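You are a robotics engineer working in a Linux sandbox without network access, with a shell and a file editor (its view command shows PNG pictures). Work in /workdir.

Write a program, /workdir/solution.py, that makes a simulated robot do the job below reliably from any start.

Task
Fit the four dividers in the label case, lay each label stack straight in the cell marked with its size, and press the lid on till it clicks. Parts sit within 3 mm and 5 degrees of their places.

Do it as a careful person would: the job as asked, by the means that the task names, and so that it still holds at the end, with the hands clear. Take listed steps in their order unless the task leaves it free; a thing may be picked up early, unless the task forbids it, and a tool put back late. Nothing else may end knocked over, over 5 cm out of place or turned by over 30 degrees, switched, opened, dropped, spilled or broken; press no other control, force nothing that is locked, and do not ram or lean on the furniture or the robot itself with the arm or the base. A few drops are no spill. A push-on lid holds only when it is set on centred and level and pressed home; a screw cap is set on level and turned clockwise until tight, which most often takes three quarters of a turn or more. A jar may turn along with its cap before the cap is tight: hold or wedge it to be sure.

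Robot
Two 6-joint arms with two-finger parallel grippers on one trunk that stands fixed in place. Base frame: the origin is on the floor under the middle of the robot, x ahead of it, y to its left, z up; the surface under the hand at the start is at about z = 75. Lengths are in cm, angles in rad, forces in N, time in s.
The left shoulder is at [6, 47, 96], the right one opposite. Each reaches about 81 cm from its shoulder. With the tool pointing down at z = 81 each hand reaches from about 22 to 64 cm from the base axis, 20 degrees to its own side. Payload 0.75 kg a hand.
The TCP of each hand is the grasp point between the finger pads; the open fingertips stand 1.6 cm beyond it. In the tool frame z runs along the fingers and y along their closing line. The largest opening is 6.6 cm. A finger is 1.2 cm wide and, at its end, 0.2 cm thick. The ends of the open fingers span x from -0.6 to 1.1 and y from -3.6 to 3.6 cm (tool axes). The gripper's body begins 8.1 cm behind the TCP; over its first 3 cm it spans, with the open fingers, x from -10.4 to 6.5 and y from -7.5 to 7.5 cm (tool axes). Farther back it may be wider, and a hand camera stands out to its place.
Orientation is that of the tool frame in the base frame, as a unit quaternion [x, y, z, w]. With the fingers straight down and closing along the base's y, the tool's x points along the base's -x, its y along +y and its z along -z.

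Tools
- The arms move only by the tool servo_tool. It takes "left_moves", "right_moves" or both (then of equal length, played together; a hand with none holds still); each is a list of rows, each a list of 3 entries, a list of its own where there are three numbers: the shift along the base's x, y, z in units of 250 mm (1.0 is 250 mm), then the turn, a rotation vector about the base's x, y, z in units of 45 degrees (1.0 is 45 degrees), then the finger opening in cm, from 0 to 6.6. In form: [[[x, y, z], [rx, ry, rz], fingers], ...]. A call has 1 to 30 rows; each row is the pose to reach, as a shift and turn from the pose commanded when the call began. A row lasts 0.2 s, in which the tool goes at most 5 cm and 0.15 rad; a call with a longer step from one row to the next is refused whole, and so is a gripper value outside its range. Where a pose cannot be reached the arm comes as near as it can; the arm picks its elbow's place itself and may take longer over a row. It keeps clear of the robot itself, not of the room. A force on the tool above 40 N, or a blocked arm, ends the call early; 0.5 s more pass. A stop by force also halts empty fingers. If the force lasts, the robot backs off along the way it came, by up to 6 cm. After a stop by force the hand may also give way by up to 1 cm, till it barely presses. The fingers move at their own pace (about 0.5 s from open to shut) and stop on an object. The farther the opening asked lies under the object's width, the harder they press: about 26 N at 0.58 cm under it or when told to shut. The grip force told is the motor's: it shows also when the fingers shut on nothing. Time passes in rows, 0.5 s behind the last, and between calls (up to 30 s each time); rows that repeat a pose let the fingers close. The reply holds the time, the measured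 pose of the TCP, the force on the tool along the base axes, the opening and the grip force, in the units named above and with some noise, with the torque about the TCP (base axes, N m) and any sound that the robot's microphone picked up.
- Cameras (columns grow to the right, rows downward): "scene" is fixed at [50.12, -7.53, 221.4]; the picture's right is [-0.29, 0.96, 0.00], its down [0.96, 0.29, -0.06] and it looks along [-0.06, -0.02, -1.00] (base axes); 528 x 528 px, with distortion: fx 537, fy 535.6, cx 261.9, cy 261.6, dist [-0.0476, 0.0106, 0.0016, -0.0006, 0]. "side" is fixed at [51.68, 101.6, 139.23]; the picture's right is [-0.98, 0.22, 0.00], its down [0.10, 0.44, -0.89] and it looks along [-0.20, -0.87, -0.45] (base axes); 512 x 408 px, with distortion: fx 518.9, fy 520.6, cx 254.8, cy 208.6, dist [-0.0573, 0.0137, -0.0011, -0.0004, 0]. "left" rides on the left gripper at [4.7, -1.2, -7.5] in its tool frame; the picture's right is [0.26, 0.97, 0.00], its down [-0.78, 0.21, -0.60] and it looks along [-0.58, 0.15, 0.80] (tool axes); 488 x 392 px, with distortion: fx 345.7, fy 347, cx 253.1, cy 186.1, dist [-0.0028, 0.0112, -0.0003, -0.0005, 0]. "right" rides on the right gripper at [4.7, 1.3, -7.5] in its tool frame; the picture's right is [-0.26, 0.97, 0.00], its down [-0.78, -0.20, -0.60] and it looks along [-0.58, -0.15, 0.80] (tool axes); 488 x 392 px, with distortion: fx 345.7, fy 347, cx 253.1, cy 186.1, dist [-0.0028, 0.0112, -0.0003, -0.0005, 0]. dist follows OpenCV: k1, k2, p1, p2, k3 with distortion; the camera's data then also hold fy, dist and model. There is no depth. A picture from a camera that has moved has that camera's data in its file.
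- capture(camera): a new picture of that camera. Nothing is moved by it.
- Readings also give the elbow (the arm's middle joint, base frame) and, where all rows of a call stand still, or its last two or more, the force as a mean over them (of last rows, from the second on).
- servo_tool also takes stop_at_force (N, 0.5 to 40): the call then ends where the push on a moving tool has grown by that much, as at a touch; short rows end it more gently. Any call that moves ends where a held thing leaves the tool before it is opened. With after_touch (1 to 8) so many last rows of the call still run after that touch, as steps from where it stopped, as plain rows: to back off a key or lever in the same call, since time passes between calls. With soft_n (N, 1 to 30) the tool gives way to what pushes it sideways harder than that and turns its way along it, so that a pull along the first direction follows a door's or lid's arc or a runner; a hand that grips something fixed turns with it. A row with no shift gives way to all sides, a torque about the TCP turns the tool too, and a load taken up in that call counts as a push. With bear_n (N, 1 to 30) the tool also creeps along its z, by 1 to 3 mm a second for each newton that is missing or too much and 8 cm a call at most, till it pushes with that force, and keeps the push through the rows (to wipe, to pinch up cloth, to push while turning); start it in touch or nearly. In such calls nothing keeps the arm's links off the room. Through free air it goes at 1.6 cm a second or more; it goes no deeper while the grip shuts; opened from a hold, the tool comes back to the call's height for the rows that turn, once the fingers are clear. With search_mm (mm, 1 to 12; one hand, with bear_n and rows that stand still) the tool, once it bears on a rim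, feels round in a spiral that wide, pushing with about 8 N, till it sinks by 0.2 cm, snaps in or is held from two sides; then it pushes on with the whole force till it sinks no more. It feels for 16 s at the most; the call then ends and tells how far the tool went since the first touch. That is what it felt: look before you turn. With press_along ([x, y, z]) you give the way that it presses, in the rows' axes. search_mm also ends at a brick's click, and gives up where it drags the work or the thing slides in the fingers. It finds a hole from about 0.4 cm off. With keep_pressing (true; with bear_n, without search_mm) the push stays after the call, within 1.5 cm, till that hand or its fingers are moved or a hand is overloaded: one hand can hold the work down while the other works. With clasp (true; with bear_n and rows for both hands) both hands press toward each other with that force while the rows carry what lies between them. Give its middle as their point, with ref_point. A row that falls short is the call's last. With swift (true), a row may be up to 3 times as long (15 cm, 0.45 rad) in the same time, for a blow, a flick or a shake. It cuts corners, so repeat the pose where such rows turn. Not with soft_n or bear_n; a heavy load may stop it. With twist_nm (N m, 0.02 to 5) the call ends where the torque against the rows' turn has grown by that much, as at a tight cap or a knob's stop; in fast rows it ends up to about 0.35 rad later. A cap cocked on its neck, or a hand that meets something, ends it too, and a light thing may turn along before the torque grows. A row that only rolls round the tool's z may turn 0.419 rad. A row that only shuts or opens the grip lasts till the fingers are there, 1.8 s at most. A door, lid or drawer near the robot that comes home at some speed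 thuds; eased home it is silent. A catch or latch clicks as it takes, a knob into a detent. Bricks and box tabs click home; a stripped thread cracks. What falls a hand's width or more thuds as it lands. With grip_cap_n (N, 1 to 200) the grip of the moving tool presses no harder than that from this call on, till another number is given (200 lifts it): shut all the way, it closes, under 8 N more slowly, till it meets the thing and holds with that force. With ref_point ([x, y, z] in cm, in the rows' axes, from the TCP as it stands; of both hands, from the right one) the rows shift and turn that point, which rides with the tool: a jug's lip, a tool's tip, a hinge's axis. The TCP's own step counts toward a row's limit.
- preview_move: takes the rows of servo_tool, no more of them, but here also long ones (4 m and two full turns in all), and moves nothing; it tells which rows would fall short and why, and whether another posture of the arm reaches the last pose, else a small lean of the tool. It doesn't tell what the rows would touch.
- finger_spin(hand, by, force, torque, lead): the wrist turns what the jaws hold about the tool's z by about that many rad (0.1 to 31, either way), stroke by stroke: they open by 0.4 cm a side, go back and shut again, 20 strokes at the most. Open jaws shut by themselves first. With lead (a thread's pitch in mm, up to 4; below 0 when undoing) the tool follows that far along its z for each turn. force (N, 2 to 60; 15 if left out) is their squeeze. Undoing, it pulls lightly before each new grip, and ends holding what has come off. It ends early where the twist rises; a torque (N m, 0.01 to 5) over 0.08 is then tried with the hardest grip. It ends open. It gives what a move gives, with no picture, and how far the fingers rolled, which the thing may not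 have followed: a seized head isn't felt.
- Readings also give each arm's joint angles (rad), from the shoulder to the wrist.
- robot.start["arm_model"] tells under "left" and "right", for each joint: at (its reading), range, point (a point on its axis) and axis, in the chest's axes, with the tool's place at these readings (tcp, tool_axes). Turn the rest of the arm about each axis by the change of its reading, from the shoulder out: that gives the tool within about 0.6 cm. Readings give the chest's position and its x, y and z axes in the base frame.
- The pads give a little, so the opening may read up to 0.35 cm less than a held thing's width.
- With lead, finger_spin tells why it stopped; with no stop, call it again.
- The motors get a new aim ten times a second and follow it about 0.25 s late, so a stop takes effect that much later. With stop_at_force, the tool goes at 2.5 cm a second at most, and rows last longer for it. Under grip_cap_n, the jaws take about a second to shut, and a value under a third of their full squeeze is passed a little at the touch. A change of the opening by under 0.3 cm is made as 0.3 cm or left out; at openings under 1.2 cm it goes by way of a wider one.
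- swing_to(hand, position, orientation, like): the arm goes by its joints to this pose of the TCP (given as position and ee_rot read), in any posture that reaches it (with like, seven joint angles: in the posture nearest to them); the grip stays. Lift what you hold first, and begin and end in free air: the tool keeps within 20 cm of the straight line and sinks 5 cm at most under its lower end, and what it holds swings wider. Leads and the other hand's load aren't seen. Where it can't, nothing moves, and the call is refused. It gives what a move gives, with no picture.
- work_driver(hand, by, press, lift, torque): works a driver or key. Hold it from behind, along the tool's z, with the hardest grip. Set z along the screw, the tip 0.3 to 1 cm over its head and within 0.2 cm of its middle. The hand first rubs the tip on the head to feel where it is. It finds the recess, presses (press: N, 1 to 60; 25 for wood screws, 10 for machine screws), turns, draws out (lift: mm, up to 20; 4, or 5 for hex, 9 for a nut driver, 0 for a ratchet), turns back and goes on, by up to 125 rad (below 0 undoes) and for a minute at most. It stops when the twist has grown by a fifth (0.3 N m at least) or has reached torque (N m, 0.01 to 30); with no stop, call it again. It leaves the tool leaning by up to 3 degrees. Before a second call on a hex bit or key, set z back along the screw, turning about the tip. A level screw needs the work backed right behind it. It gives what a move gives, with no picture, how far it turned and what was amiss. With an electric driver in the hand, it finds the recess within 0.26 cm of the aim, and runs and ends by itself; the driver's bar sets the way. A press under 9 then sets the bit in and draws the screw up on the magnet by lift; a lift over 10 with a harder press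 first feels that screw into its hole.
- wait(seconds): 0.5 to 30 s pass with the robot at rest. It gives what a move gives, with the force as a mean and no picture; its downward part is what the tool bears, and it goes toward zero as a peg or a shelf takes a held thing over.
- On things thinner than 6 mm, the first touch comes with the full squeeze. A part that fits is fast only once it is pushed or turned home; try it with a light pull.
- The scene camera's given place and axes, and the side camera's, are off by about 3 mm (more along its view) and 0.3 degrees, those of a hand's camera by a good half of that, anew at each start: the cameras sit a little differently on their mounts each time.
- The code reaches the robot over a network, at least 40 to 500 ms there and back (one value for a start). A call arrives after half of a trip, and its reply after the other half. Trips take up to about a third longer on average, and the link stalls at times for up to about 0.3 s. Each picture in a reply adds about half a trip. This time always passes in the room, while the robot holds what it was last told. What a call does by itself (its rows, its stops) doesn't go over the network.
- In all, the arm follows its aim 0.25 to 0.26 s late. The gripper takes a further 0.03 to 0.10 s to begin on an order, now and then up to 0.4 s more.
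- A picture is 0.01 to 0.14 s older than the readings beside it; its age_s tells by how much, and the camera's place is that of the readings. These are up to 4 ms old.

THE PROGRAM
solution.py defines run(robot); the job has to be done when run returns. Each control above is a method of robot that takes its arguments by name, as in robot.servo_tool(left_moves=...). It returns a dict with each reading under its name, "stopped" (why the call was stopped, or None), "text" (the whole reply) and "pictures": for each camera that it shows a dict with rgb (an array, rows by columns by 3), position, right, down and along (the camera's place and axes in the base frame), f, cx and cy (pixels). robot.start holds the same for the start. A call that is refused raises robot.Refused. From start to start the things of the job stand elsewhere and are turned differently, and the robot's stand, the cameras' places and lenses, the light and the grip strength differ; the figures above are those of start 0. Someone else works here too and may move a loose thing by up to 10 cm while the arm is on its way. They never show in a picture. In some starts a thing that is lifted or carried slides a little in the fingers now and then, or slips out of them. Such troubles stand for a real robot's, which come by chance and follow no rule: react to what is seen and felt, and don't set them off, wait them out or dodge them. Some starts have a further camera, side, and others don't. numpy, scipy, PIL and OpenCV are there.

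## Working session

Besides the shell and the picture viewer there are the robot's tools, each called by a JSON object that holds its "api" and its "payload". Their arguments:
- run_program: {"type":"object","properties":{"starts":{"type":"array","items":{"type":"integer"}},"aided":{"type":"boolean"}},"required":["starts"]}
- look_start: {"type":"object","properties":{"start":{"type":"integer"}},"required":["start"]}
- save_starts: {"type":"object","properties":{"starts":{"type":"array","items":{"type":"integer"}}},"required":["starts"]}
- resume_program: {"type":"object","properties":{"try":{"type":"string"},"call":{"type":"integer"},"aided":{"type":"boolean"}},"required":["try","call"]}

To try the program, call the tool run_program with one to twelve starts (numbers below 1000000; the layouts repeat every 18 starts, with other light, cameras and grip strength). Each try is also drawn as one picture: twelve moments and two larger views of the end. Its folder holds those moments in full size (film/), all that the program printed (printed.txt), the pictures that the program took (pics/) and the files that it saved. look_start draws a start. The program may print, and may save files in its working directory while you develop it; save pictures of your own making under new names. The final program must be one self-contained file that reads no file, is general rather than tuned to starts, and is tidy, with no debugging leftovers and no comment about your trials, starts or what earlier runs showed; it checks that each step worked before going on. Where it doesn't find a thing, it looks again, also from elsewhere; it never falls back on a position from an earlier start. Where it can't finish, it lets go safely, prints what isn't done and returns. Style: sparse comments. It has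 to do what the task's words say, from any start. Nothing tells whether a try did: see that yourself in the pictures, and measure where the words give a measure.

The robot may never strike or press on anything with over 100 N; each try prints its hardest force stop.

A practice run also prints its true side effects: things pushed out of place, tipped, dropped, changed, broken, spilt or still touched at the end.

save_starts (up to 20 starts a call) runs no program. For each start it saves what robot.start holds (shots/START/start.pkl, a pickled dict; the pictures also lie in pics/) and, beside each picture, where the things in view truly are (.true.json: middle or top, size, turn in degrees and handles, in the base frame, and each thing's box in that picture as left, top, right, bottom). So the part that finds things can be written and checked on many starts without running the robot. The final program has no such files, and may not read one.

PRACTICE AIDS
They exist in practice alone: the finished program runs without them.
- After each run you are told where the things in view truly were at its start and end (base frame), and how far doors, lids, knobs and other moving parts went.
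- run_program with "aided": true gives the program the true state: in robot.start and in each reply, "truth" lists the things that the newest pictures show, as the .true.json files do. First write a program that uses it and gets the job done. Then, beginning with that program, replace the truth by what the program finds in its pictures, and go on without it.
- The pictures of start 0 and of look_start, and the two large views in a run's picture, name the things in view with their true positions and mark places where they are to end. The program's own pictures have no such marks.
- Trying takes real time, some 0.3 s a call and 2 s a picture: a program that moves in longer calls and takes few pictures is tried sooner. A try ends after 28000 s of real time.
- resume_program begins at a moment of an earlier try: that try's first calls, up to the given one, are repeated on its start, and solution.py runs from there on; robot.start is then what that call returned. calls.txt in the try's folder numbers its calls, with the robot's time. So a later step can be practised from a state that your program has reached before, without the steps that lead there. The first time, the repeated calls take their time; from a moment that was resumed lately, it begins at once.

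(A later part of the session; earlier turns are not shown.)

View /workdir/viz/scenes0.png

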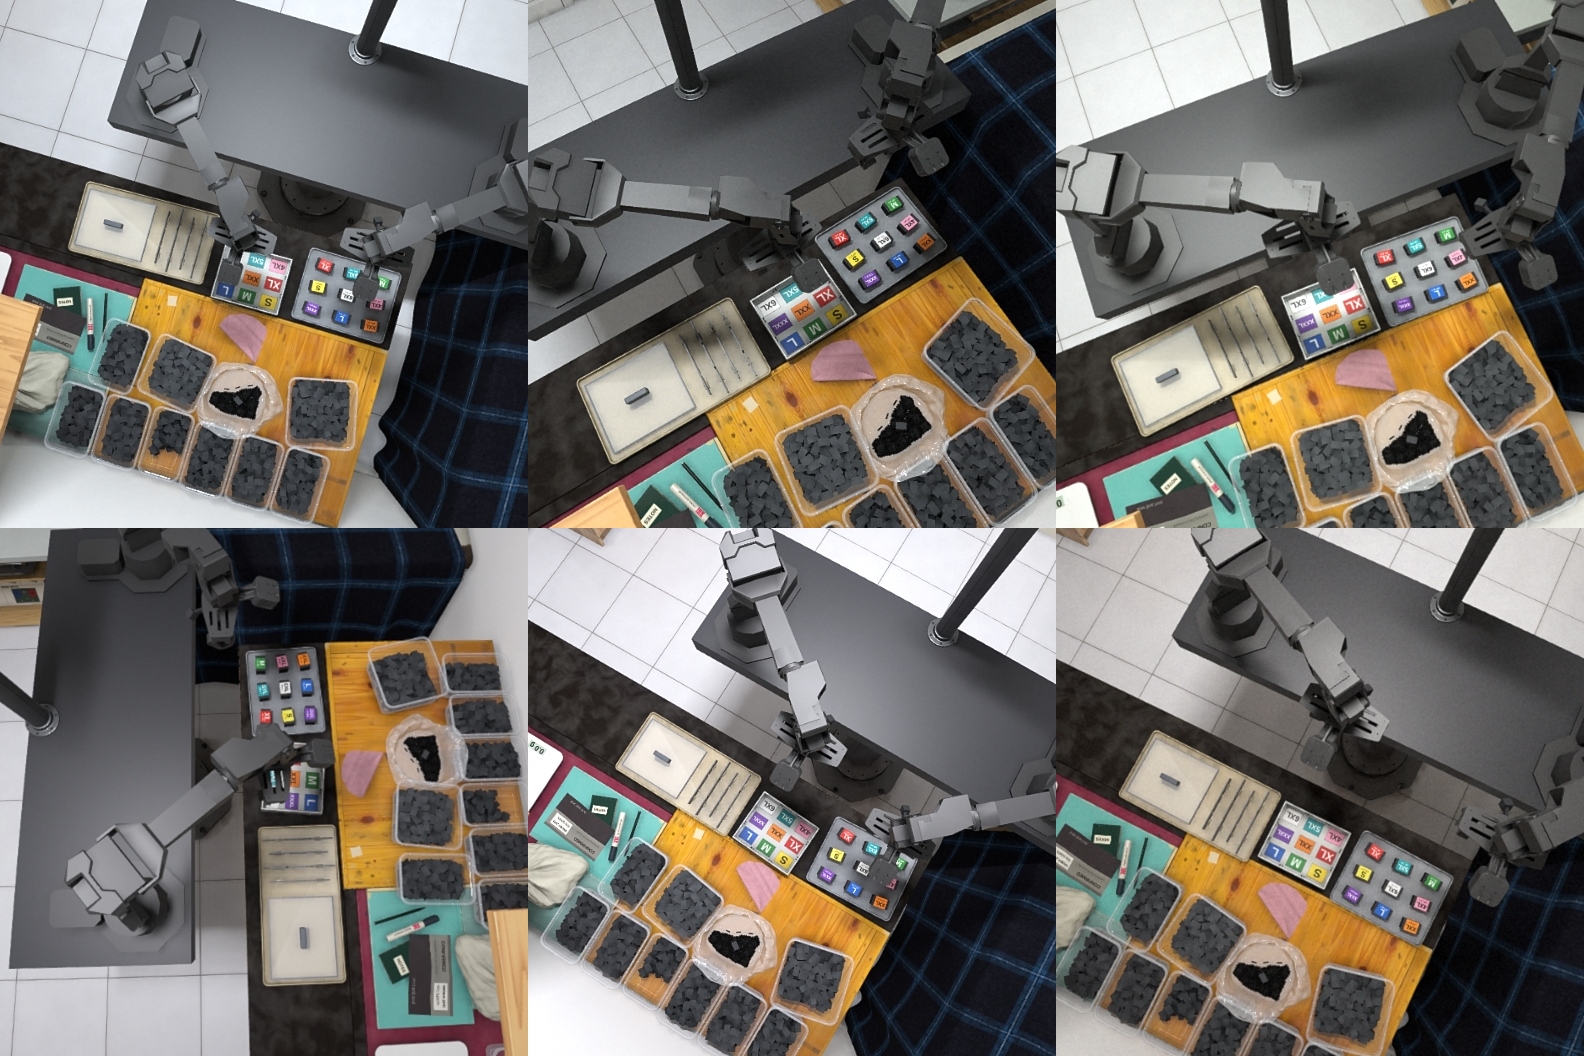

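View /workdir/viz/scenes1.png

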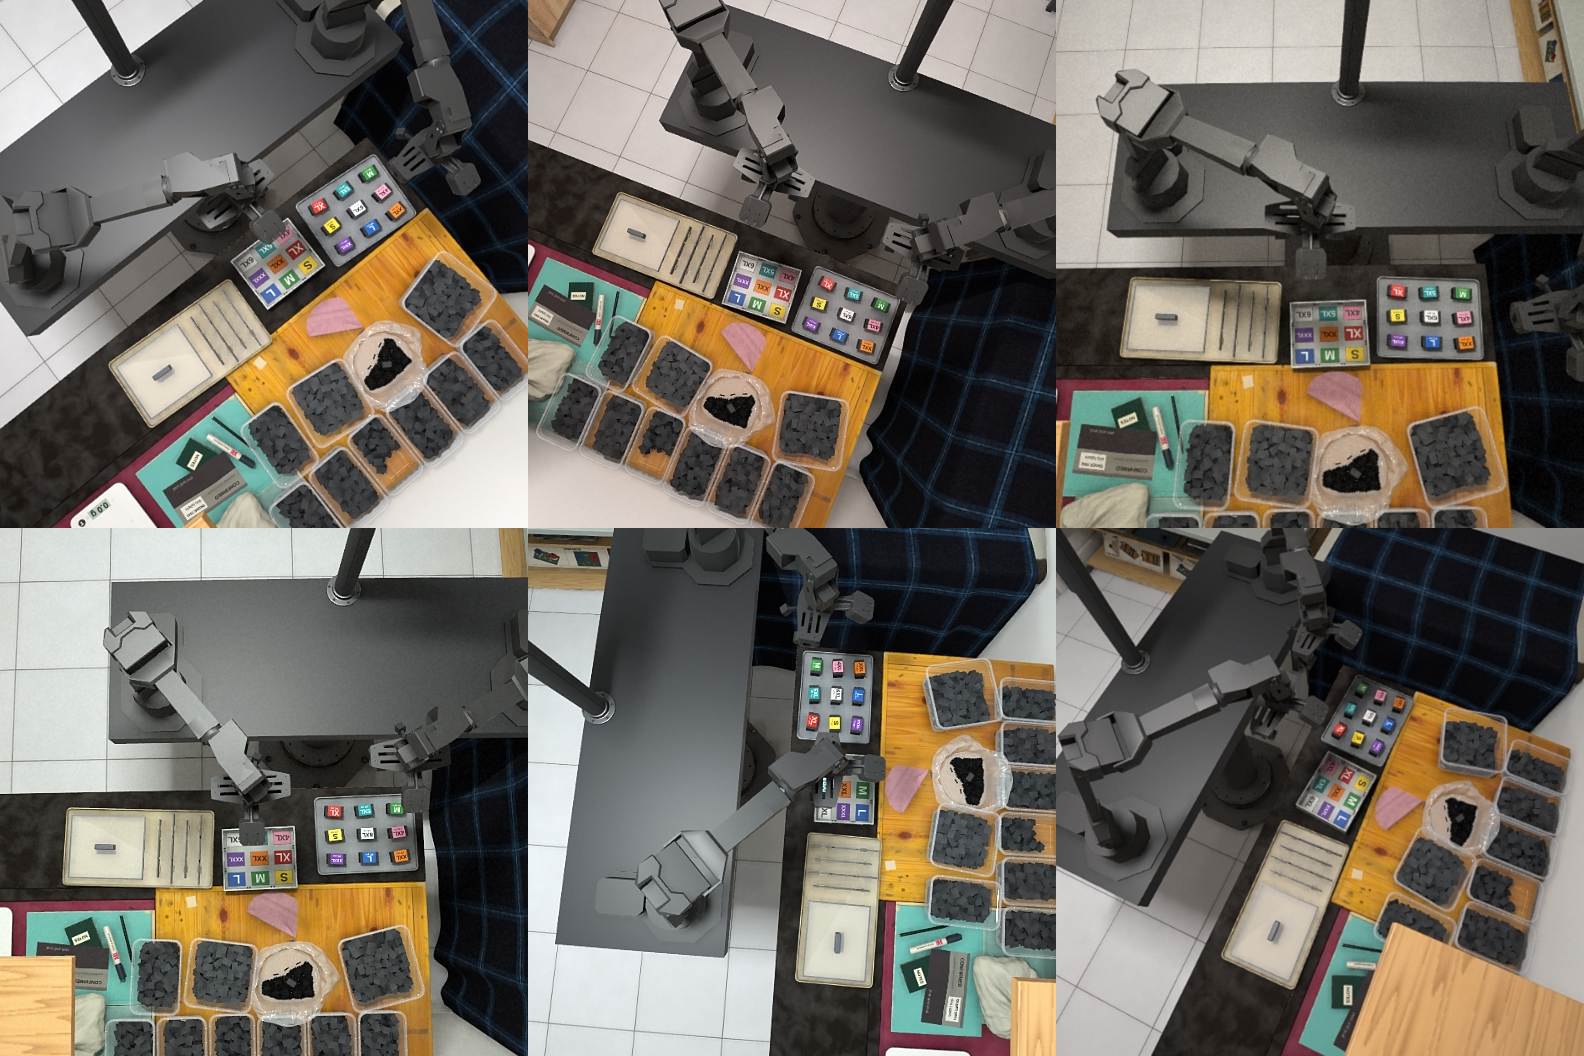

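View /workdir/viz/scenes2.png

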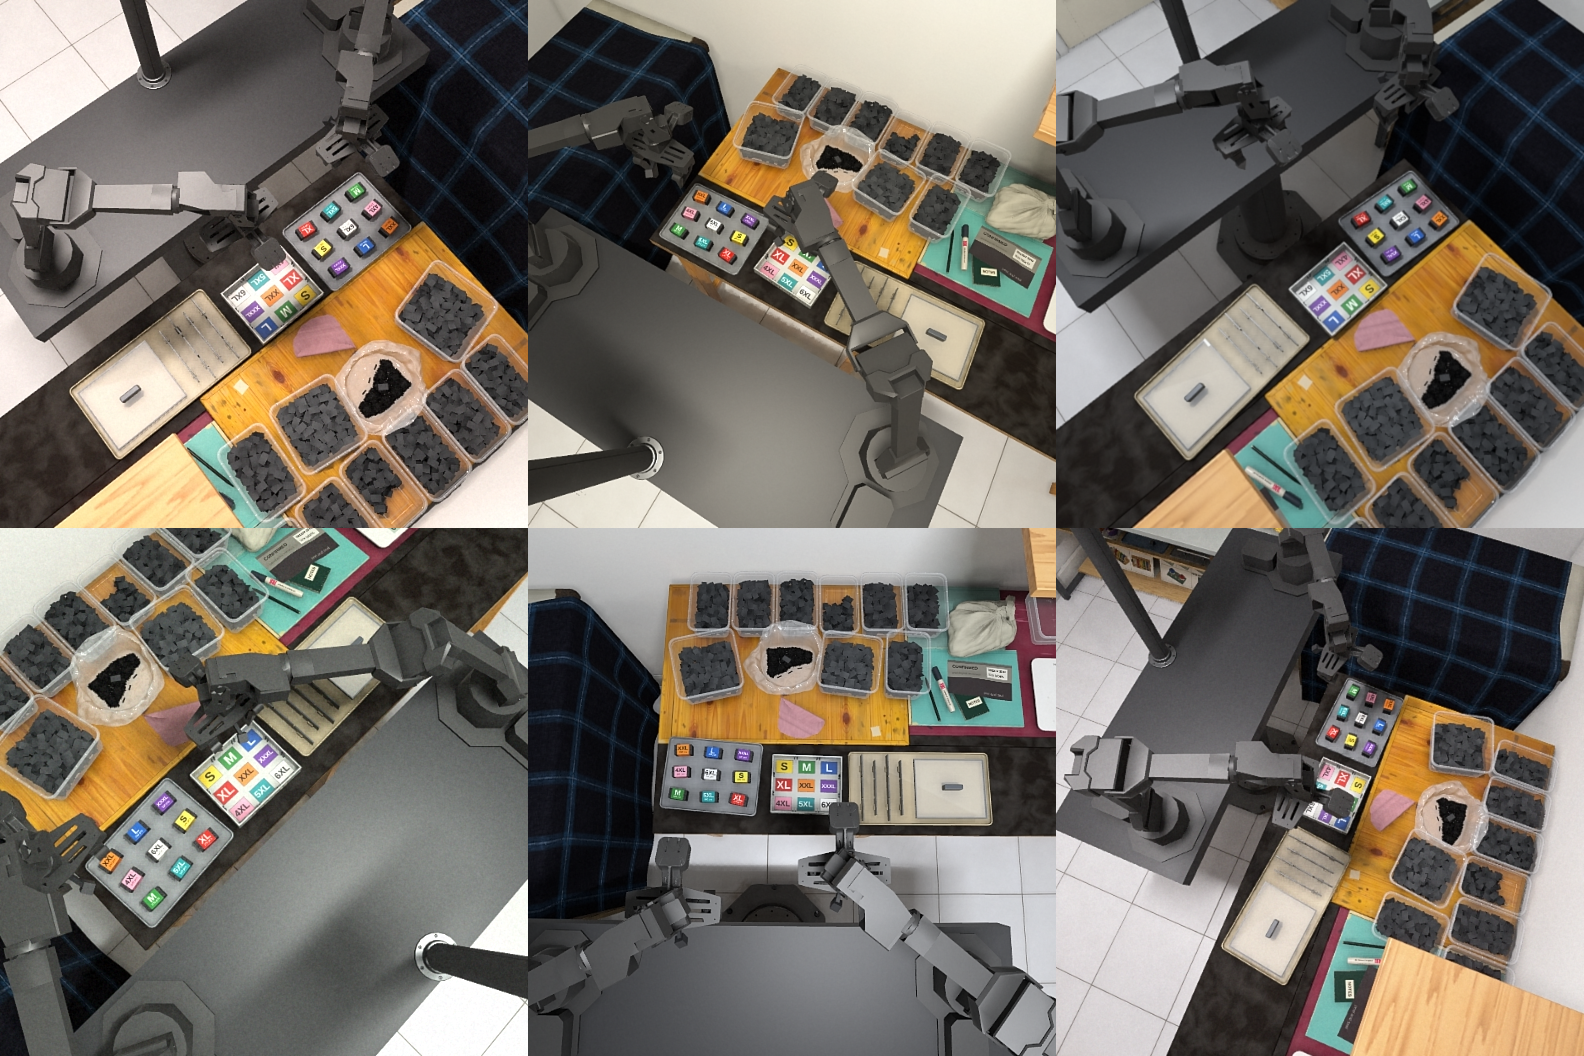

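{"api": "look_start", "payload": {"start": 1}}

```text
time: 0.0
left_position: [30.59, 17.8, 106.65]
left_ee_rot: [0.002, 1.0, 0.006, -0.004]
left_force: [0.3, -1.3, -0.1]
left_wrist_torque: [0.0, -0.01, -0.03]
left_finger_gap: 6.59
left_grip_force: 0.1
left_joint angles: [0.871, 0.086, 0.0, 1.443, -0.002, 1.628, 0.867]
left_elbow: [11.49, 40.5, 125.4]
right_position: [34.58, -6.72, 96.05]
right_ee_rot: [-0.002, 1.0, -0.007, -0.005]
right_force: [0.0, 0.3, -0.6]
right_wrist_torque: [-0.03, 0.01, 0.0]
right_finger_gap: 6.59
right_grip_force: 0.0
right_joint angles: [0.953, 0.513, 0.0, 1.164, 0.0, 1.484, 0.949]
right_elbow: [17.52, -30.8, 119.19]
chest position: [0.01, 0.01, 96.0]
chest axes: [[1.0, -0.0002, 0.0], [0.0002, 1.0, 0.0], [0.0, 0.0, 1.0]]
pictures: runs/002_start1/pics/000_scene.png, runs/002_start1/pics/000_right.png, runs/002_start1/pics/000_left.png, runs/002_start1/pics/000_side.png
```

```bash
cd /workdir; python3 -c "
import pickle, json, numpy as np, cv2
ims=[]
for s in [1,4,6,10,15,17]:
    d=pickle.load(open(f'shots/{s}/start.pkl','rb'))
    ims.append(d['pictures']['right']['rgb'])
g=np.vstack([np.hstack(ims[r*3:r*3+3]) for r in range(2)])
cv2.imwrite(f'viz/rights.png',g[:,:,::-1])
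d=pickle.load(open(f'shots/0/start.pkl','rb'))
cv2.imwrite('viz/a.png',cv2.resize(d['pictures']['right']['rgb'][:230,:,::-1],None,fx=3,fy=3,interpolation=cv2.INTER_CUBIC))
"
```

```text
(no output)
```

View /workdir/viz/rights.png

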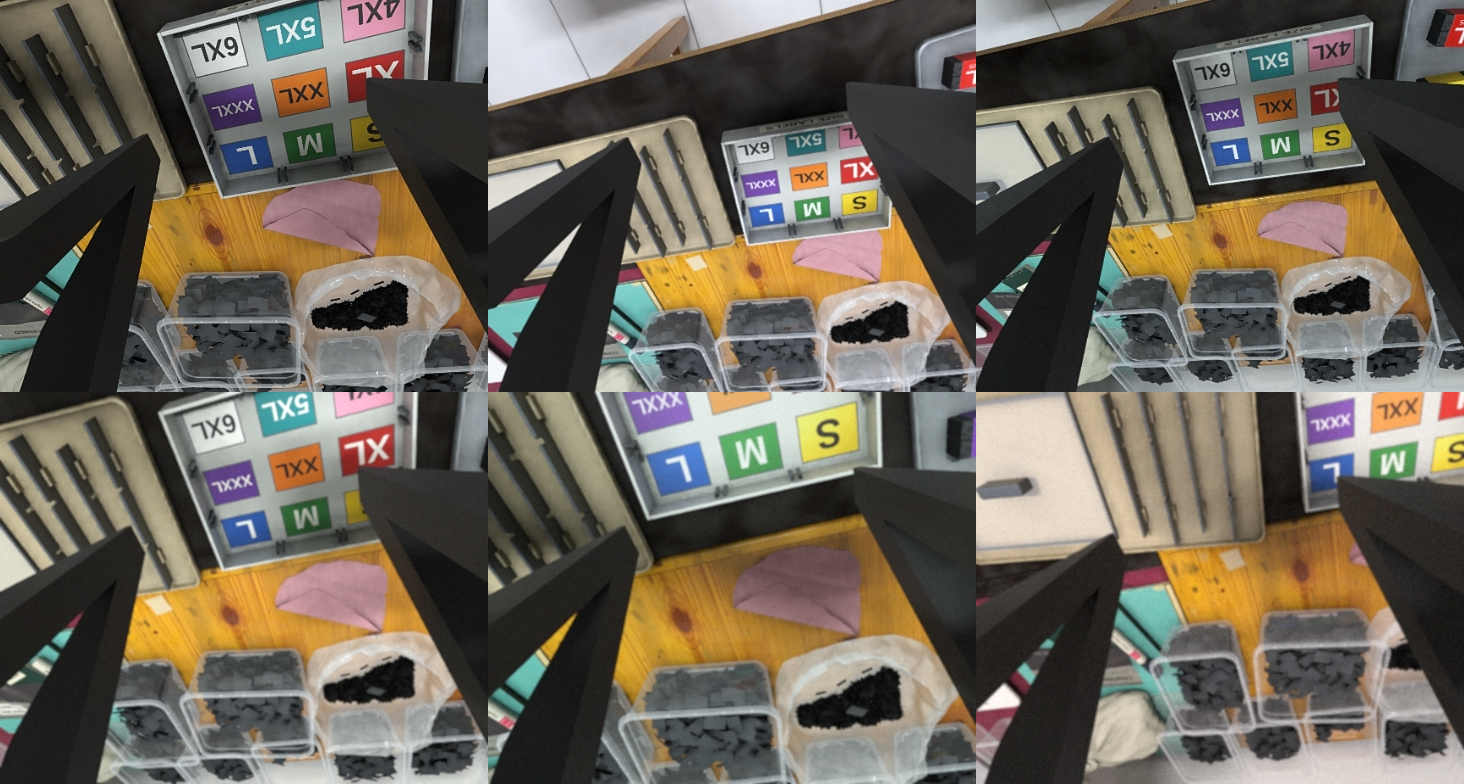

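View /workdir/viz/a.png

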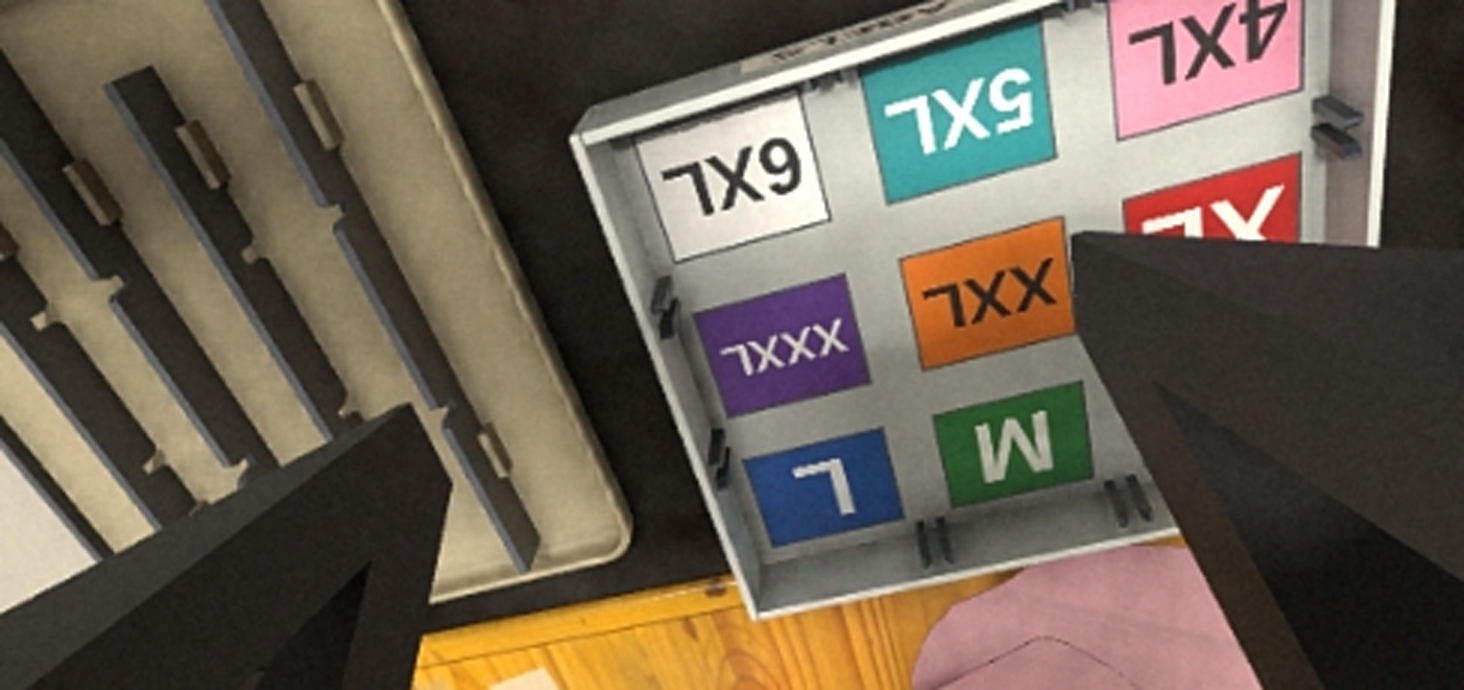

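View /workdir/runs/002_start1/pics/000_right.png

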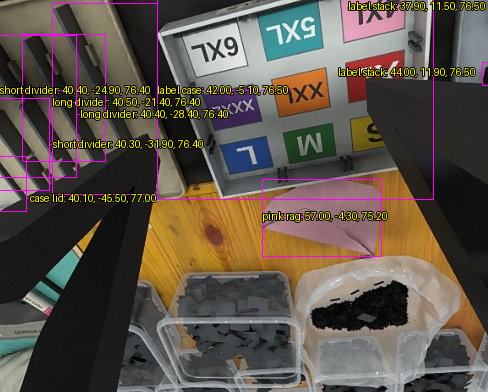

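```bash
cd /workdir; ls -R runs | head -30; python3 -c "
import pickle, json, numpy as np, cv2
for s in range(18):
    d=pickle.load(open(f'shots/{s}/start.pkl','rb'))
    out=[s]
    for h in ['left','right']:
        from scipy.spatial.transform import Rotation as R
        p=d['pictures'][h]; Rt=R.from_quat(d[h+'_ee_rot']).as_matrix()
        out+= [np.round(Rt.T@(p['position']-d[h+'_position']),2), np.round(Rt.T@p['along'],3), np.round(Rt.T@p['right'],3),p['f'],p['cx'],p['cy']]
    print(*out)
    print('   side', d['pictures']['side']['position'], d['pictures']['side']['f'])
"
```

```text
runs:
002_start1

runs/002_start1:
pics

runs/002_start1/pics:
000_left.json
000_left.png
000_right.json
000_right.png
000_scene.json
000_scene.png
000_side.json
000_side.png
0 [ 4.66 -1.31 -7.5 ] [-0.577  0.153  0.803] [ 0.257  0.966 -0.   ] 345.7 253.1 186.1 [ 4.77  1.34 -7.55] [-0.576 -0.154  0.803] [-0.256  0.967  0.001] 345.7 253.1 186.1
   side [ 51.68 101.6  139.23] 518.9
1 [ 4.72 -1.16 -7.49] [-0.577  0.155  0.802] [ 0.258  0.966 -0.001] 345.7 253.1 186.1 [ 4.72  1.18 -7.52] [-0.577 -0.153  0.802] [-0.256  0.967  0.   ] 345.7 253.1 186.1
   side [ 27.84  77.96 123.3 ] 467.2
2 [ 4.77 -1.2  -7.48] [-0.576  0.155  0.802] [ 0.258  0.966 -0.001] 345.7 253.1 186.1 [ 4.66  1.19 -7.54] [-0.577 -0.152  0.802] [-0.255  0.967 -0.001] 345.7 253.1 186.1
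   side [ 74.96  52.99 129.43] 416.8
3 [ 4.75 -1.34 -7.48] [-0.578  0.153  0.801] [0.257 0.966 0.001] 345.7 253.1 186.1 [ 4.67  1.3  -7.53] [-0.577 -0.153  0.802] [-0.254  0.967  0.002] 345.7 253.1 186.1
   side [ 91.53  51.4  110.45] 406.7
4 [ 4.78 -1.29 -7.48] [-0.578  0.155  0.801] [ 0.256  0.967 -0.002] 345.7 253.1 186.1 [ 4.65  1.26 -7.56] [-0.577 -0.152  0.802] [-0.257  0.966 -0.002] 345.7 253.1 186.1
   side [  45.9  -110.81  108.72] 518.9
5 [ 4.65 -1.27 -7.48] [-0.576  0.151  0.803] [0.255 0.967 0.   ] 345.7 253.1 186.1 [ 4.76  1.28 -7.56] [-0.577 -0.155  0.802] [-0.258  0.966  0.001] 345.7 253.1 186.1
   side [ 62.76  72.04 126.43] 444.7
6 [ 4.63 -1.19 -7.5 ] [-0.574  0.155  0.804] [ 0.259  0.966 -0.002] 345.7 253.1 186.1 [ 4.81  1.18 -7.54] [-0.576 -0.151  0.803] [-0.253  0.967  0.001] 345.7 253.1 186.1
   side [ 25.58  82.16 121.28] 474.9
7 [ 4.66 -1.29 -7.45] [-0.577  0.155  0.802] [ 0.258  0.966 -0.001] 345.7 253.1 186.1 [ 4.78  1.31 -7.51] [-0.578 -0.152  0.802] [-0.255  0.967 -0.001] 345.7 253.1 186.1
   side [ 76.89  62.59 112.97] 449.5
8 [ 4.74 -1.18 -7.48] [-0.577  0.15   0.803] [0.257 0.967 0.004] 345.7 253.1 186.1 [ 4.73  1.19 -7.55] [-0.576 -0.156  0.802] [-0.256  0.967  0.004] 345.7 253.1 186.1
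   side [ 67.37  70.39 117.4 ] 475.8
9 [ 4.75 -1.22 -7.47] [-0.579  0.154  0.801] [ 0.257  0.966 -0.   ] 345.7 253.1 186.1 [ 4.73  1.18 -7.55] [-0.578 -0.154  0.802] [-0.257  0.966 -0.   ] 345.7 253.1 186.1
   side [ 66.63  63.26 114.36] 458.8
10 [ 4.78 -1.23 -7.48] [-0.577  0.152  0.803] [0.257 0.966 0.001] 345.7 253.1 186.1 [ 4.64  1.23 -7.51] [-0.577 -0.154  0.802] [-0.256  0.967  0.002] 345.7 253.1 186.1
   side [   4.23 -106.27  129.13] 483.5
11 [ 4.64 -1.35 -7.48] [-0.578  0.154  0.802] [0.257 0.966 0.   ] 345.7 253.1 186.1 [ 4.74  1.33 -7.52] [-0.579 -0.152  0.801] [-0.256  0.967 -0.001] 345.7 253.1 186.1
   side [  39.07 -140.8   137.66] 518.9
12 [ 4.77 -1.27 -7.49] [-0.574  0.154  0.804] [ 0.257  0.967 -0.002] 345.7 253.1 186.1 [ 4.64  1.22 -7.52] [-0.575 -0.153  0.804] [-0.256  0.967  0.001] 345.7 253.1 186.1
   side [-19.53  53.36 128.51] 509.3
13 [ 4.77 -1.24 -7.48] [-0.576  0.154  0.803] [ 0.256  0.967 -0.001] 345.7 253.1 186.1 [ 4.64  1.24 -7.54] [-0.575 -0.153  0.803] [-0.256  0.967  0.   ] 345.7 253.1 186.1
   side [ 81.6   60.58 119.9 ] 432.5
14 [ 4.68 -1.34 -7.49] [-0.576  0.152  0.803] [0.255 0.967 0.   ] 345.7 253.1 186.1 [ 4.72  1.37 -7.54] [-0.576 -0.153  0.803] [-0.256  0.967  0.001] 345.7 253.1 186.1
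   side [ 26.78  71.22 123.73] 518.9
15 [ 4.69 -1.15 -7.52] [-0.577  0.152  0.802] [0.257 0.967 0.001] 345.7 253.1 186.1 [ 4.76  1.23 -7.54] [-0.577 -0.153  0.802] [-0.255  0.967  0.   ] 345.7 253.1 186.1
   side [ 50.8  -91.77 127.23] 427.4
16 [ 4.74 -1.31 -7.48] [-0.576  0.153  0.803] [ 0.257  0.966 -0.   ] 345.7 253.1 186.1 [ 4.69  1.33 -7.54] [-0.576 -0.153  0.803] [-0.254  0.967  0.002] 345.7 253.1 186.1
   side [ 25.22  66.68 128.65] 475.1
17 [ 4.79 -1.3  -7.46] [-0.578  0.154  0.801] [ 0.257  0.967 -0.001] 345.7 253.1 186.1 [ 4.65  1.31 -7.53] [-0.578 -0.153  0.802] [-0.257  0.966 -0.001] 345.7 253.1 186.1
   side [  35.68 -117.64  125.72] 451.1
```

```bash
cd /workdir; cat > solution.py <<'EOF'
import numpy as np, pickle, os, time, sys
from scipy.spatial.transform import Rotation as Rot

DOWN = np.array([[-1.,0,0],[0,1,0],[0,0,-1]])
def Rz(d): return Rot.from_euler('z', d, degrees=True).as_matrix()
def Rx(d): return Rot.from_euler('x', d, degrees=True).as_matrix()
def Ry(d): return Rot.from_euler('y', d, degrees=True).as_matrix()

def run(robot):
    print(os.getcwd(), os.listdir('.'), sys.version, os.path.exists('/workdir/shots'))
    s = robot.start
    T = {t['name']: t for t in s['truth']} if isinstance(s['truth'], list) else s['truth']
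    print(s['truth'])
    cmd = {h: [np.array(s[h+'_position']), Rot.from_quat(s[h+'_ee_rot']).as_matrix(), 6.6] for h in ('left','right')}
    log = []
    def go(h, p, R, g=None):
        p0, R0, g0 = cmd[h]
        g = g0 if g is None else g
        d = np.array(p)-p0; w = Rot.from_matrix(R@R0.T).as_rotvec()
        n = int(max(1, np.ceil(np.linalg.norm(d)/3), np.ceil(np.linalg.norm(w)/0.12)))
        rows = [[list(d*k/n/25), list(w*k/n/(np.pi/4)), g] for k in list(range(1,n+1))+[n]]
        t=time.time()
        r = robot.servo_tool(**{h+'_moves': rows})
        cmd[h] = [np.array(p,float), R, g]
        e = Rot.from_matrix(Rot.from_quat(r[h+'_ee_rot']).as_matrix()@R.T).as_rotvec(degrees=True)
        print(h, np.round(p,2), 'err', np.round(np.array(r[h+'_position'])-p,2), np.round(e,2), r[h+'_force'], r['stopped'], list(r.get('pictures',{})), r['time'], round(time.time()-t,2))
        return r
    def snap(c, tag):
        t=time.time()
        r = robot.capture(camera=c)
        print('  snap', c, tag, list(r['pictures']), r.get('time'), round(time.time()-t,2))
        log.append((tag, c, {k:v for k,v in r.items()}, {h:list(cmd[h]) for h in cmd}))
        return r
    c = np.array(T['label case']['centre'])
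    r = go('right', [c[0], c[1], 92], DOWN); print(r['text']); snap('right','case')
    go('right', [c[0], c[1], 84], DOWN); r=snap('right','case'); print(r['text'])
    go('right', [c[0], c[1], 84], DOWN, 0); go('right', [c[0], c[1], 84], DOWN, 0); snap('right','case shut'); snap('side','case shut')
    go('right', [c[0]+3, c[1], 84], Ry(20)@DOWN, 6.6); snap('right','case')
    go('right', [c[0], c[1]-3, 84], DOWN, 6.6)
    go('right', [c[0], c[1]-3, 84], Rz(-90)@DOWN, 6.6); snap('right','case'); snap('side','case')
    go('right', [c[0], c[1], 84], Rx(30)@Rz(-90)@DOWN, 6.6); snap('right','case'); snap('side','case')
    go('right', [c[0], c[1], 84], Rx(30)@Rz(-90)@DOWN, 2.7); snap('right','case')
    go('right', [c[0], c[1]+3, 81], Rx(30)@Rz(-90)@DOWN, 6.6); snap('right','case'); snap('side','case')
    d = np.array([t for t in s['truth'] if t['name']=='long divider'][0]['centre'])
    go('right', [d[0], d[1], 86], Rz(-90)@DOWN, 6.6); snap('right','div')
    go('right', [d[0], d[1]-3, 81], Rz(-90)@DOWN, 6.6); snap('right','div')
    l = np.array(T['case lid']['centre'])
    go('right', [l[0], l[1], 86], Rz(-90)@DOWN, 6.6); snap('right','lid')
    go('right', [l[0], l[1], 86], DOWN, 6.6); snap('right','lid')
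    go('right', [l[0], l[1]+6, 82], DOWN, 6.6); snap('right','lid')
    go('right', [d[0], d[1]-3, 86], DOWN, 6.6); snap('right','div')
    go('right', [d[0], d[1], 81], DOWN, 3); snap('right','div')
    go('right', [d[0], d[1], 90], DOWN, 6.6)
    t = np.array([t for t in s['truth'] if t['name']=='label stack'][0]['centre'])
    t = np.mean([t['centre'] for t in s['truth'] if t['name']=='label stack'],0)
    go('left', [t[0], t[1], 90], DOWN, 6.6); snap('left','tray')
    go('left', [t[0], t[1], 82], DOWN, 6.6); snap('left','tray')
    go('left', [t[0], t[1], 84], Rz(90)@DOWN, 6.6); snap('left','tray'); snap('side','tray')
    go('left', [t[0], t[1], 81], Rx(-30)@Rz(90)@DOWN, 6.6); snap('left','tray'); snap('side','tray')
    go('left', [t[0], t[1], 81], Rx(-30)@Rz(90)@DOWN, 3.0); snap('left','tray'); snap('scene','tray')
    go('left', [t[0], t[1], 90], Rx(-30)@Rz(90)@DOWN, 6.6)
    pickle.dump(log, open('log.pkl','wb'))
EOF
```

```text
(no output)
```

{"api": "run_program", "payload": {"starts": [1], "aided": true}}

```text
start 1: the program ran to its end; ended at 61 s after 51 calls; force stops 0; side effects: none; picture: runs/003_start1/film.png
truly, at the start (base frame, cm): label case middle [42.0, -5.1, 76.5], turned -89.0 degrees; long divider middle [40.5, -21.4, 76.4], turned -1.0 degrees; short divider middle [40.4, -24.9, 76.4], turned -1.0 degrees; long divider middle [40.4, -28.4, 76.4], turned -1.0 degrees; short divider middle [40.3, -31.9, 76.4], turned -1.0 degrees; label stack middle [37.9, 11.5, 76.5], turned -83.0 degrees; label stack middle [31.1, 27.5, 76.5], turned -90.0 degrees; label stack middle [43.6, 20.2, 76.5], turned -89.0 degrees; label stack middle [31.8, 11.4, 76.5], turned -94.0 degrees; label stack middle [43.3, 28.3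, 76.5], turned -80.0 degrees; label stack middle [44.0, 11.9, 76.5], turned -91.0 degrees; label stack middle [37.2, 27.8, 76.5], turned -81.0 degrees; label stack middle [31.5, 19.3, 76.5], turned -82.0 degrees; label stack middle [37.6, 19.8, 76.5], turned -87.0 degrees; case lid middle [40.1, -45.5, 77.0], turned -91.0 degrees; pink rag middle [57.0, -4.3, 75.2], its own corners [[53.3, 0.8, 75.0], [52.9, -9.4, 75.1], [56.8, -11.4, 75.4], [63.6, 0.8, 75.4]], 75% lying open
truly, at the end (base frame, cm): label case middle [42.0, -5.1, 76.5], turned -89.0 degrees; long divider middle [40.5, -21.4, 76.4], turned -1.0 degrees; short divider middle [40.4, -24.9, 76.4], turned -1.0 degrees; long divider middle [40.4, -28.4, 76.4], turned -1.0 degrees; short divider middle [40.3, -31.9, 76.4], turned -1.0 degrees; label stack middle [37.9, 11.5, 76.5], turned -83.0 degrees; label stack middle [31.1, 27.5, 76.5], turned -90.0 degrees; label stack middle [43.6, 20.2, 76.5], turned -89.0 degrees; label stack middle [31.8, 11.4, 76.5], turned -94.0 degrees; label stack middle [43.3, 28.3, 76.5], turned -80.0 degrees; label stack middle [44.0, 11.9, 76.5], turned -91.0 degrees; label stack middle [37.2, 27.8, 76.5], turned -81.0 degrees; label stack middle [31.5, 19.3, 76.5], turned -82.0 degrees; label stack middle [37.6, 19.8, 76.5], turned -87.0 degrees; case lid middle [40.1, -45.5, 77.0], turned -91.0 degrees; label stack tray middle [37.6, 19.7, 75.6], turned -87.0 degrees
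16
right [42.  -5.1 84. ] err [-1.08 -0.23 -1.06] [-7.57  0.81 -0.2 ] [5.7, 4.6, -2.1] None [] 18.4 4.82
  snap right case ['right'] None 2.55
  snap side case ['side'] None 2.12
right [42.  -5.1 84. ] err [-1.1  -0.22 -1.03] [-7.49  0.73 -0.22] [6.0, 4.7, -2.2] None [] 20.7 3.33
  snap right case ['right'] None 1.67
right [42.  -2.1 81. ] err [-1.27 -0.42  0.17] [-6.67 -0.09 -0.28] [-4.6, -4.3, 0.9] None [] 22.6 3.3
  snap right case ['right'] None 1.58
  snap side case ['side'] None 2.13
right [ 40.5 -21.4  86. ] err [-0.83  0.04 -0.38] [-6.73  0.41  0.08] [3.9, 4.2, -2.9] None [] 25.9 5.87
  snap right div ['right'] None 2.48
right [ 40.5 -24.4  81. ] err [-0.81  0.16  0.88] [-5.92 -0.57 -0.16] [1.5, 1.1, 1.7] None [] 27.8 3.65
  snap right div ['right'] None 1.61
right [ 40.1 -45.5  86. ] err [-0.83  0.17  0.17] [-5.91  0.24 -0.08] [4.6, 1.4, -2.8] None [] 30.9 6.07
  snap right lid ['right'] None 1.7
right [ 40.1 -45.5  86. ] err [-0.97  0.15  0.25] [ 0.8  -4.24  0.  ] [2.4, 0.9, -0.7] None [] 35.1 9.78
  snap right lid ['right'] None 1.86
right [ 40.1 -39.5  82. ] err [-0.89 -0.05  0.86] [ 1.15 -5.27  0.  ] [-0.9, 0.1, 1.9] None [] 37.2 3.96
  snap right lid ['right'] None 2.77
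right [ 40.5 -24.4  86. ] err [-1.18 -0.21  0.47] [ 0.8  -5.04  0.  ] [-3.6, -3.2, 0.6] None [] 39.9 5.51
  snap right div ['right'] None 1.95
right [ 40.5 -21.4  81. ] err [-1.19 -0.35  0.51] [ 0.34 -4.59  0.  ] [-3.7, -2.0, 0.9] None [] 41.8 3.34
  snap right div ['right'] None 1.9
right [ 40.5 -21.4  90. ] err [-1.11 -0.34 -0.69] [-0.57 -3.9  -0.11] [0.3, -0.4, -3.1] None [] 44.0 3.84
left [37.56 19.74 90.  ] err [0.   0.01 0.55] [-0.34 -0.11  0.23] [0.4, -0.8, 2.2] None [] 46.4 5.65
  snap left tray ['left'] None 1.74
left [37.56 19.74 82.  ] err [-0.07  0.09  0.41] [-0.34 -0.11  0.11] [1.2, -0.8, 1.6] None [] 48.5 3.97
  snap left tray ['left'] None 1.62
left [37.56 19.74 84.  ] err [-0.61  0.49 -0.84] [2.11 0.81 0.16] [0.3, 0.8, -4.1] None [] 52.7 8.92
  snap left tray ['left'] None 2.51
  snap side tray ['side'] None 2.11
left [37.56 19.74 81.  ] err [-0.03 -0.    0.46] [ 1.   -0.09  0.28] [1.0, -1.4, 1.7] None [] 55.7 5.04
  snap left tray ['left'] None 1.25
  snap side tray ['side'] None 1.67
left [37.56 19.74 81.  ] err [-0.07  0.05  0.36] [ 0.93 -0.13  0.45] [1.3, -0.9, 1.4] None [] 58.0 2.92
  snap left tray ['left'] None 1.72
  snap scene tray ['scene'] None 1.84
left [37.56 19.74 90.  ] err [-0.56  0.33 -0.75] [1.91 1.17 0.28] [-0.6, -0.2, -3.7] None [] 60.6 3.4
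```

```bash
cd /workdir; ls runs/003_start1 runs/003_start1/pics; cut -c1-300 runs/003_start1/printed.txt | head -90; head -20 runs/003_start1/calls.txt | cut -c1-250
```

```text
runs/003_start1:
calls.txt
film
film.png
log.pkl
pics
printed.txt
solution.py

runs/003_start1/pics:
000_left.json
000_left.png
000_right.json
000_right.png
000_scene.json
000_scene.png
000_side.json
000_side.png
002_right.json
002_right.png
004_right.json
004_right.png
008_right.json
008_right.png
009_side.json
009_side.png
011_right.json
011_right.png
015_right.json
015_right.png
016_side.json
016_side.png
019_right.json
019_right.png
020_side.json
020_side.png
022_right.json
022_right.png
024_right.json
024_right.png
025_side.json
025_side.png
028_right.json
028_right.png
030_right.json
030_right.png
032_right.json
032_right.png
035_right.json
035_right.png
038_right.json
038_right.png
040_right.json
040_right.png
042_right.json
042_right.png
046_left.json
046_left.png
048_left.json
048_left.png
051_left.json
051_left.png
052_side.json
052_side.png
054_left.json
054_left.png
055_side.json
055_side.png
058_left.json
058_left.png
059_scene.json
059_scene.png
/workdir/runs/003_start1 ['.link', 'solution.py', 'printed.txt', 'pics'] 3.13.15 (main, Aug  5 2026, 12:25:43) [GCC 15.3.0] True
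[{'name': 'label case', 'centre': [42.0, -5.1, 76.5], 'size': [18.6, 15.6, 3.0], 'yaw': -89.0, 'tilt': 0, 'foot_top_z': [75.0, 78.0]}, {'name': 'long divider', 'centre': [40.5, -21.4, 76.4], 'size': [17.9, 0.3, 2.0], 'yaw': -1.0, 'tilt': 0, 'foot_top_z': [75.4, 77.4]}, {'name': 'short divider', 'cen
right [42.  -5.1 92. ] err [-0.04 -0.18  0.21] [0.11 0.   0.  ] [-6.0, -7.4, -1.9] None [] 1.5 2.62
time: 1.5
left_position: [30.58, 17.81, 106.65]
left_ee_rot: [0.001, 1.0, 0.006, -0.004]
left_force: [1.5, -1.7, 1.8]
left_wrist_torque: [0.13, 0.04, 0.01]
left_finger_gap: 6.59
left_grip_force: 0.0
left_joint angles: [0.871, 0.086, 0.0, 1.445, -0.002, 1.627, 0.867]
left_elbow: [11.49, 40.5, 125.4]
right_position: [41.96, -5.28, 92.21]
right_ee_rot: [0.0, 1.0, 0.001, 0.0]
right_force: [-6.0, -7.4, -1.9]
right_wrist_torque: [0.07, -0.1, -0.05]
right_finger_gap: 6.59
right_grip_force: 0.1
right_joint angles: [0.859, 0.766, 0.0, 0.848, 0.002, 1.527, 0.859]
right_elbow: [22.39, -28.0, 113.51]
right joints allow a turn about the tool's z of: [2.094, -3.84]
chest position: [0.01, 0.01, 96.0]
chest axes: [[1.0, 0.0, 0.0], [0.0, 1.0, 0.0], [0.0, 0.0, 1.0]]
  snap right case ['right'] None 1.34
right [42.  -5.1 84. ] err [ 0.07 -0.02  0.69] [ 0.46 -0.34  0.11] [0.7, 1.1, 2.3] None [] 3.6 2.96
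  snap right case ['right'] None 1.42
taken
right [42.  -5.1 84. ] err [ 0.01 -0.09  0.25] [ 0.34 -0.23  0.11] [1.8, 1.9, 0.8] None [] 5.6 3.45
right [42.  -5.1 84. ] err [ 0.   -0.1   0.22] [ 0.23 -0.23  0.11] [1.8, 1.1, 0.9] None [] 6.9 2.89
  snap right case shut ['right'] None 1.35
  snap side case shut ['side'] None 1.68
right [45.  -5.1 84. ] err [-0.72 -0.23  0.19] [ 0.09 -5.41 -0.13] [-2.8, -2.5, 1.1] None [] 9.4 3.18
  snap right case ['right'] None 1.53
right [42.  -8.1 84. ] err [-0.97 -0.27 -0.98] [-0.57 -4.36  0.11] [5.0, 6.5, -1.2] None [] 11.6 4.28
right [42.  -8.1 84. ] err [-1.06 -0.19  0.26] [-6.81 -0.49  0.41] [-5.0, -5.9, 0.6] None [] 15.4 9.61
  snap right case ['right'] None 1.65
  snap side case ['side'] None 2.16
right [42.  -5.1 84. ] err [-1.08 -0.23 -1.06] [-7.57  0.81 -0.2 ] [5.7, 4.6, -2.1] None [] 18.4 4.82
  snap right case ['right'] None 2.55
  snap side case ['side'] None 2.12
right [42.  -5.1 84. ] err [-1.1  -0.22 -1.03] [-7.49  0.73 -0.22] [6.0, 4.7, -2.2] None [] 20.7 3.33
  snap right case ['right'] None 1.67
right [42.  -2.1 81. ] err [-1.27 -0.42  0.17] [-6.67 -0.09 -0.28] [-4.6, -4.3, 0.9] None [] 22.6 3.3
  snap right case ['right'] None 1.58
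  snap side case ['side'] None 2.13
right [ 40.5 -21.4  86. ] err [-0.83  0.04 -0.38] [-6.73  0.41  0.08] [3.9, 4.2, -2.9] None [] 25.9 5.87
  snap right div ['right'] None 2.48
right [ 40.5 -24.4  81. ] err [-0.81  0.16  0.88] [-5.92 -0.57 -0.16] [1.5, 1.1, 1.7] None [] 27.8 3.65
  snap right div ['right'] None 1.61
right [ 40.1 -45.5  86. ] err [-0.83  0.17  0.17] [-5.91  0.24 -0.08] [4.6, 1.4, -2.8] None [] 30.9 6.07
  snap right lid ['right'] None 1.7
right [ 40.1 -45.5  86. ] err [-0.97  0.15  0.25] [ 0.8  -4.24  0.  ] [2.4, 0.9, -0.7] None [] 35.1 9.78
  snap right lid ['right'] None 1.86
right [ 40.1 -39.5  82. ] err [-0.89 -0.05  0.86] [ 1.15 -5.27  0.  ] [-0.9, 0.1, 1.9] None [] 37.2 3.96
  snap right lid ['right'] None 2.77
right [ 40.5 -24.4  86. ] err [-1.18 -0.21  0.47] [ 0.8  -5.04  0.  ] [-3.6, -3.2, 0.6] None [] 39.9 5.51
  snap right div ['right'] None 1.95
right [ 40.5 -21.4  81. ] err [-1.19 -0.35  0.51] [ 0.34 -4.59  0.  ] [-3.7, -2.0, 0.9] None [] 41.8 3.34
  snap right div ['right'] None 1.9
right [ 40.5 -21.4  90. ] err [-1.11 -0.34 -0.69] [-0.57 -3.9  -0.11] [0.3, -0.4, -3.1] None [] 44.0 3.84
left [37.56 19.74 90.  ] err [0.   0.01 0.55] [-0.34 -0.11  0.23] [0.4, -0.8, 2.2] None [] 46.4 5.65
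  snap left tray ['left'] None 1.74
left [37.56 19.74 82.  ] err [-0.07  0.09  0.41] [-0.34 -0.11  0.11] [1.2, -0.8, 1.6] None [] 48.5 3.97
  snap left tray ['left'] None 1.62
left [37.56 19.74 84.  ] err [-0.61  0.49 -0.84] [2.11 0.81 0.16] [0.3, 0.8, -4.1] None [] 52.7 8.92
  snap left tray ['left'] None 2.51
  snap side tray ['side'] None 2.11
left [37.56 19.74 81.  ] err [-0.03 -0.    0.46] [ 1.   -0.09  0.28] [1.0, -1.4, 1.7] None [] 55.7 5.04
  snap left tray ['left'] None 1.25
  snap side tray ['side'] None 1.67
left [37.56 19.74 81.  ] err [-0.07  0.05  0.36] [ 0.93 -0.13  0.45] [1.3, -0.9, 1.4] None [] 58.0 2.92
  snap left tray ['left'] None 1.72
  snap scene tray ['scene'] None 1.84
left [37.56 19.74 90.  ] err [-0.56  0.33 -0.75] [1.91 1.17 0.28] [-0.6, -0.2, -3.7] None [] 60.6 3.4
1 1.5 s servo_tool
2 1.8 s capture
3 3.6 s servo_tool
4 3.9 s capture
5 5.6 s servo_tool
6 6.9 s servo_tool
7 7.2 s capture
8 7.6 s capture
9 9.4 s servo_tool
10 9.7 s capture
11 11.6 s servo_tool
12 15.4 s servo_tool
13 15.7 s capture
14 16.2 s capture
15 18.4 s servo_tool
16 18.7 s capture
17 19.1 s capture
18 20.7 s servo_tool
19 21.0 s capture
20 22.6 s servo_tool
```

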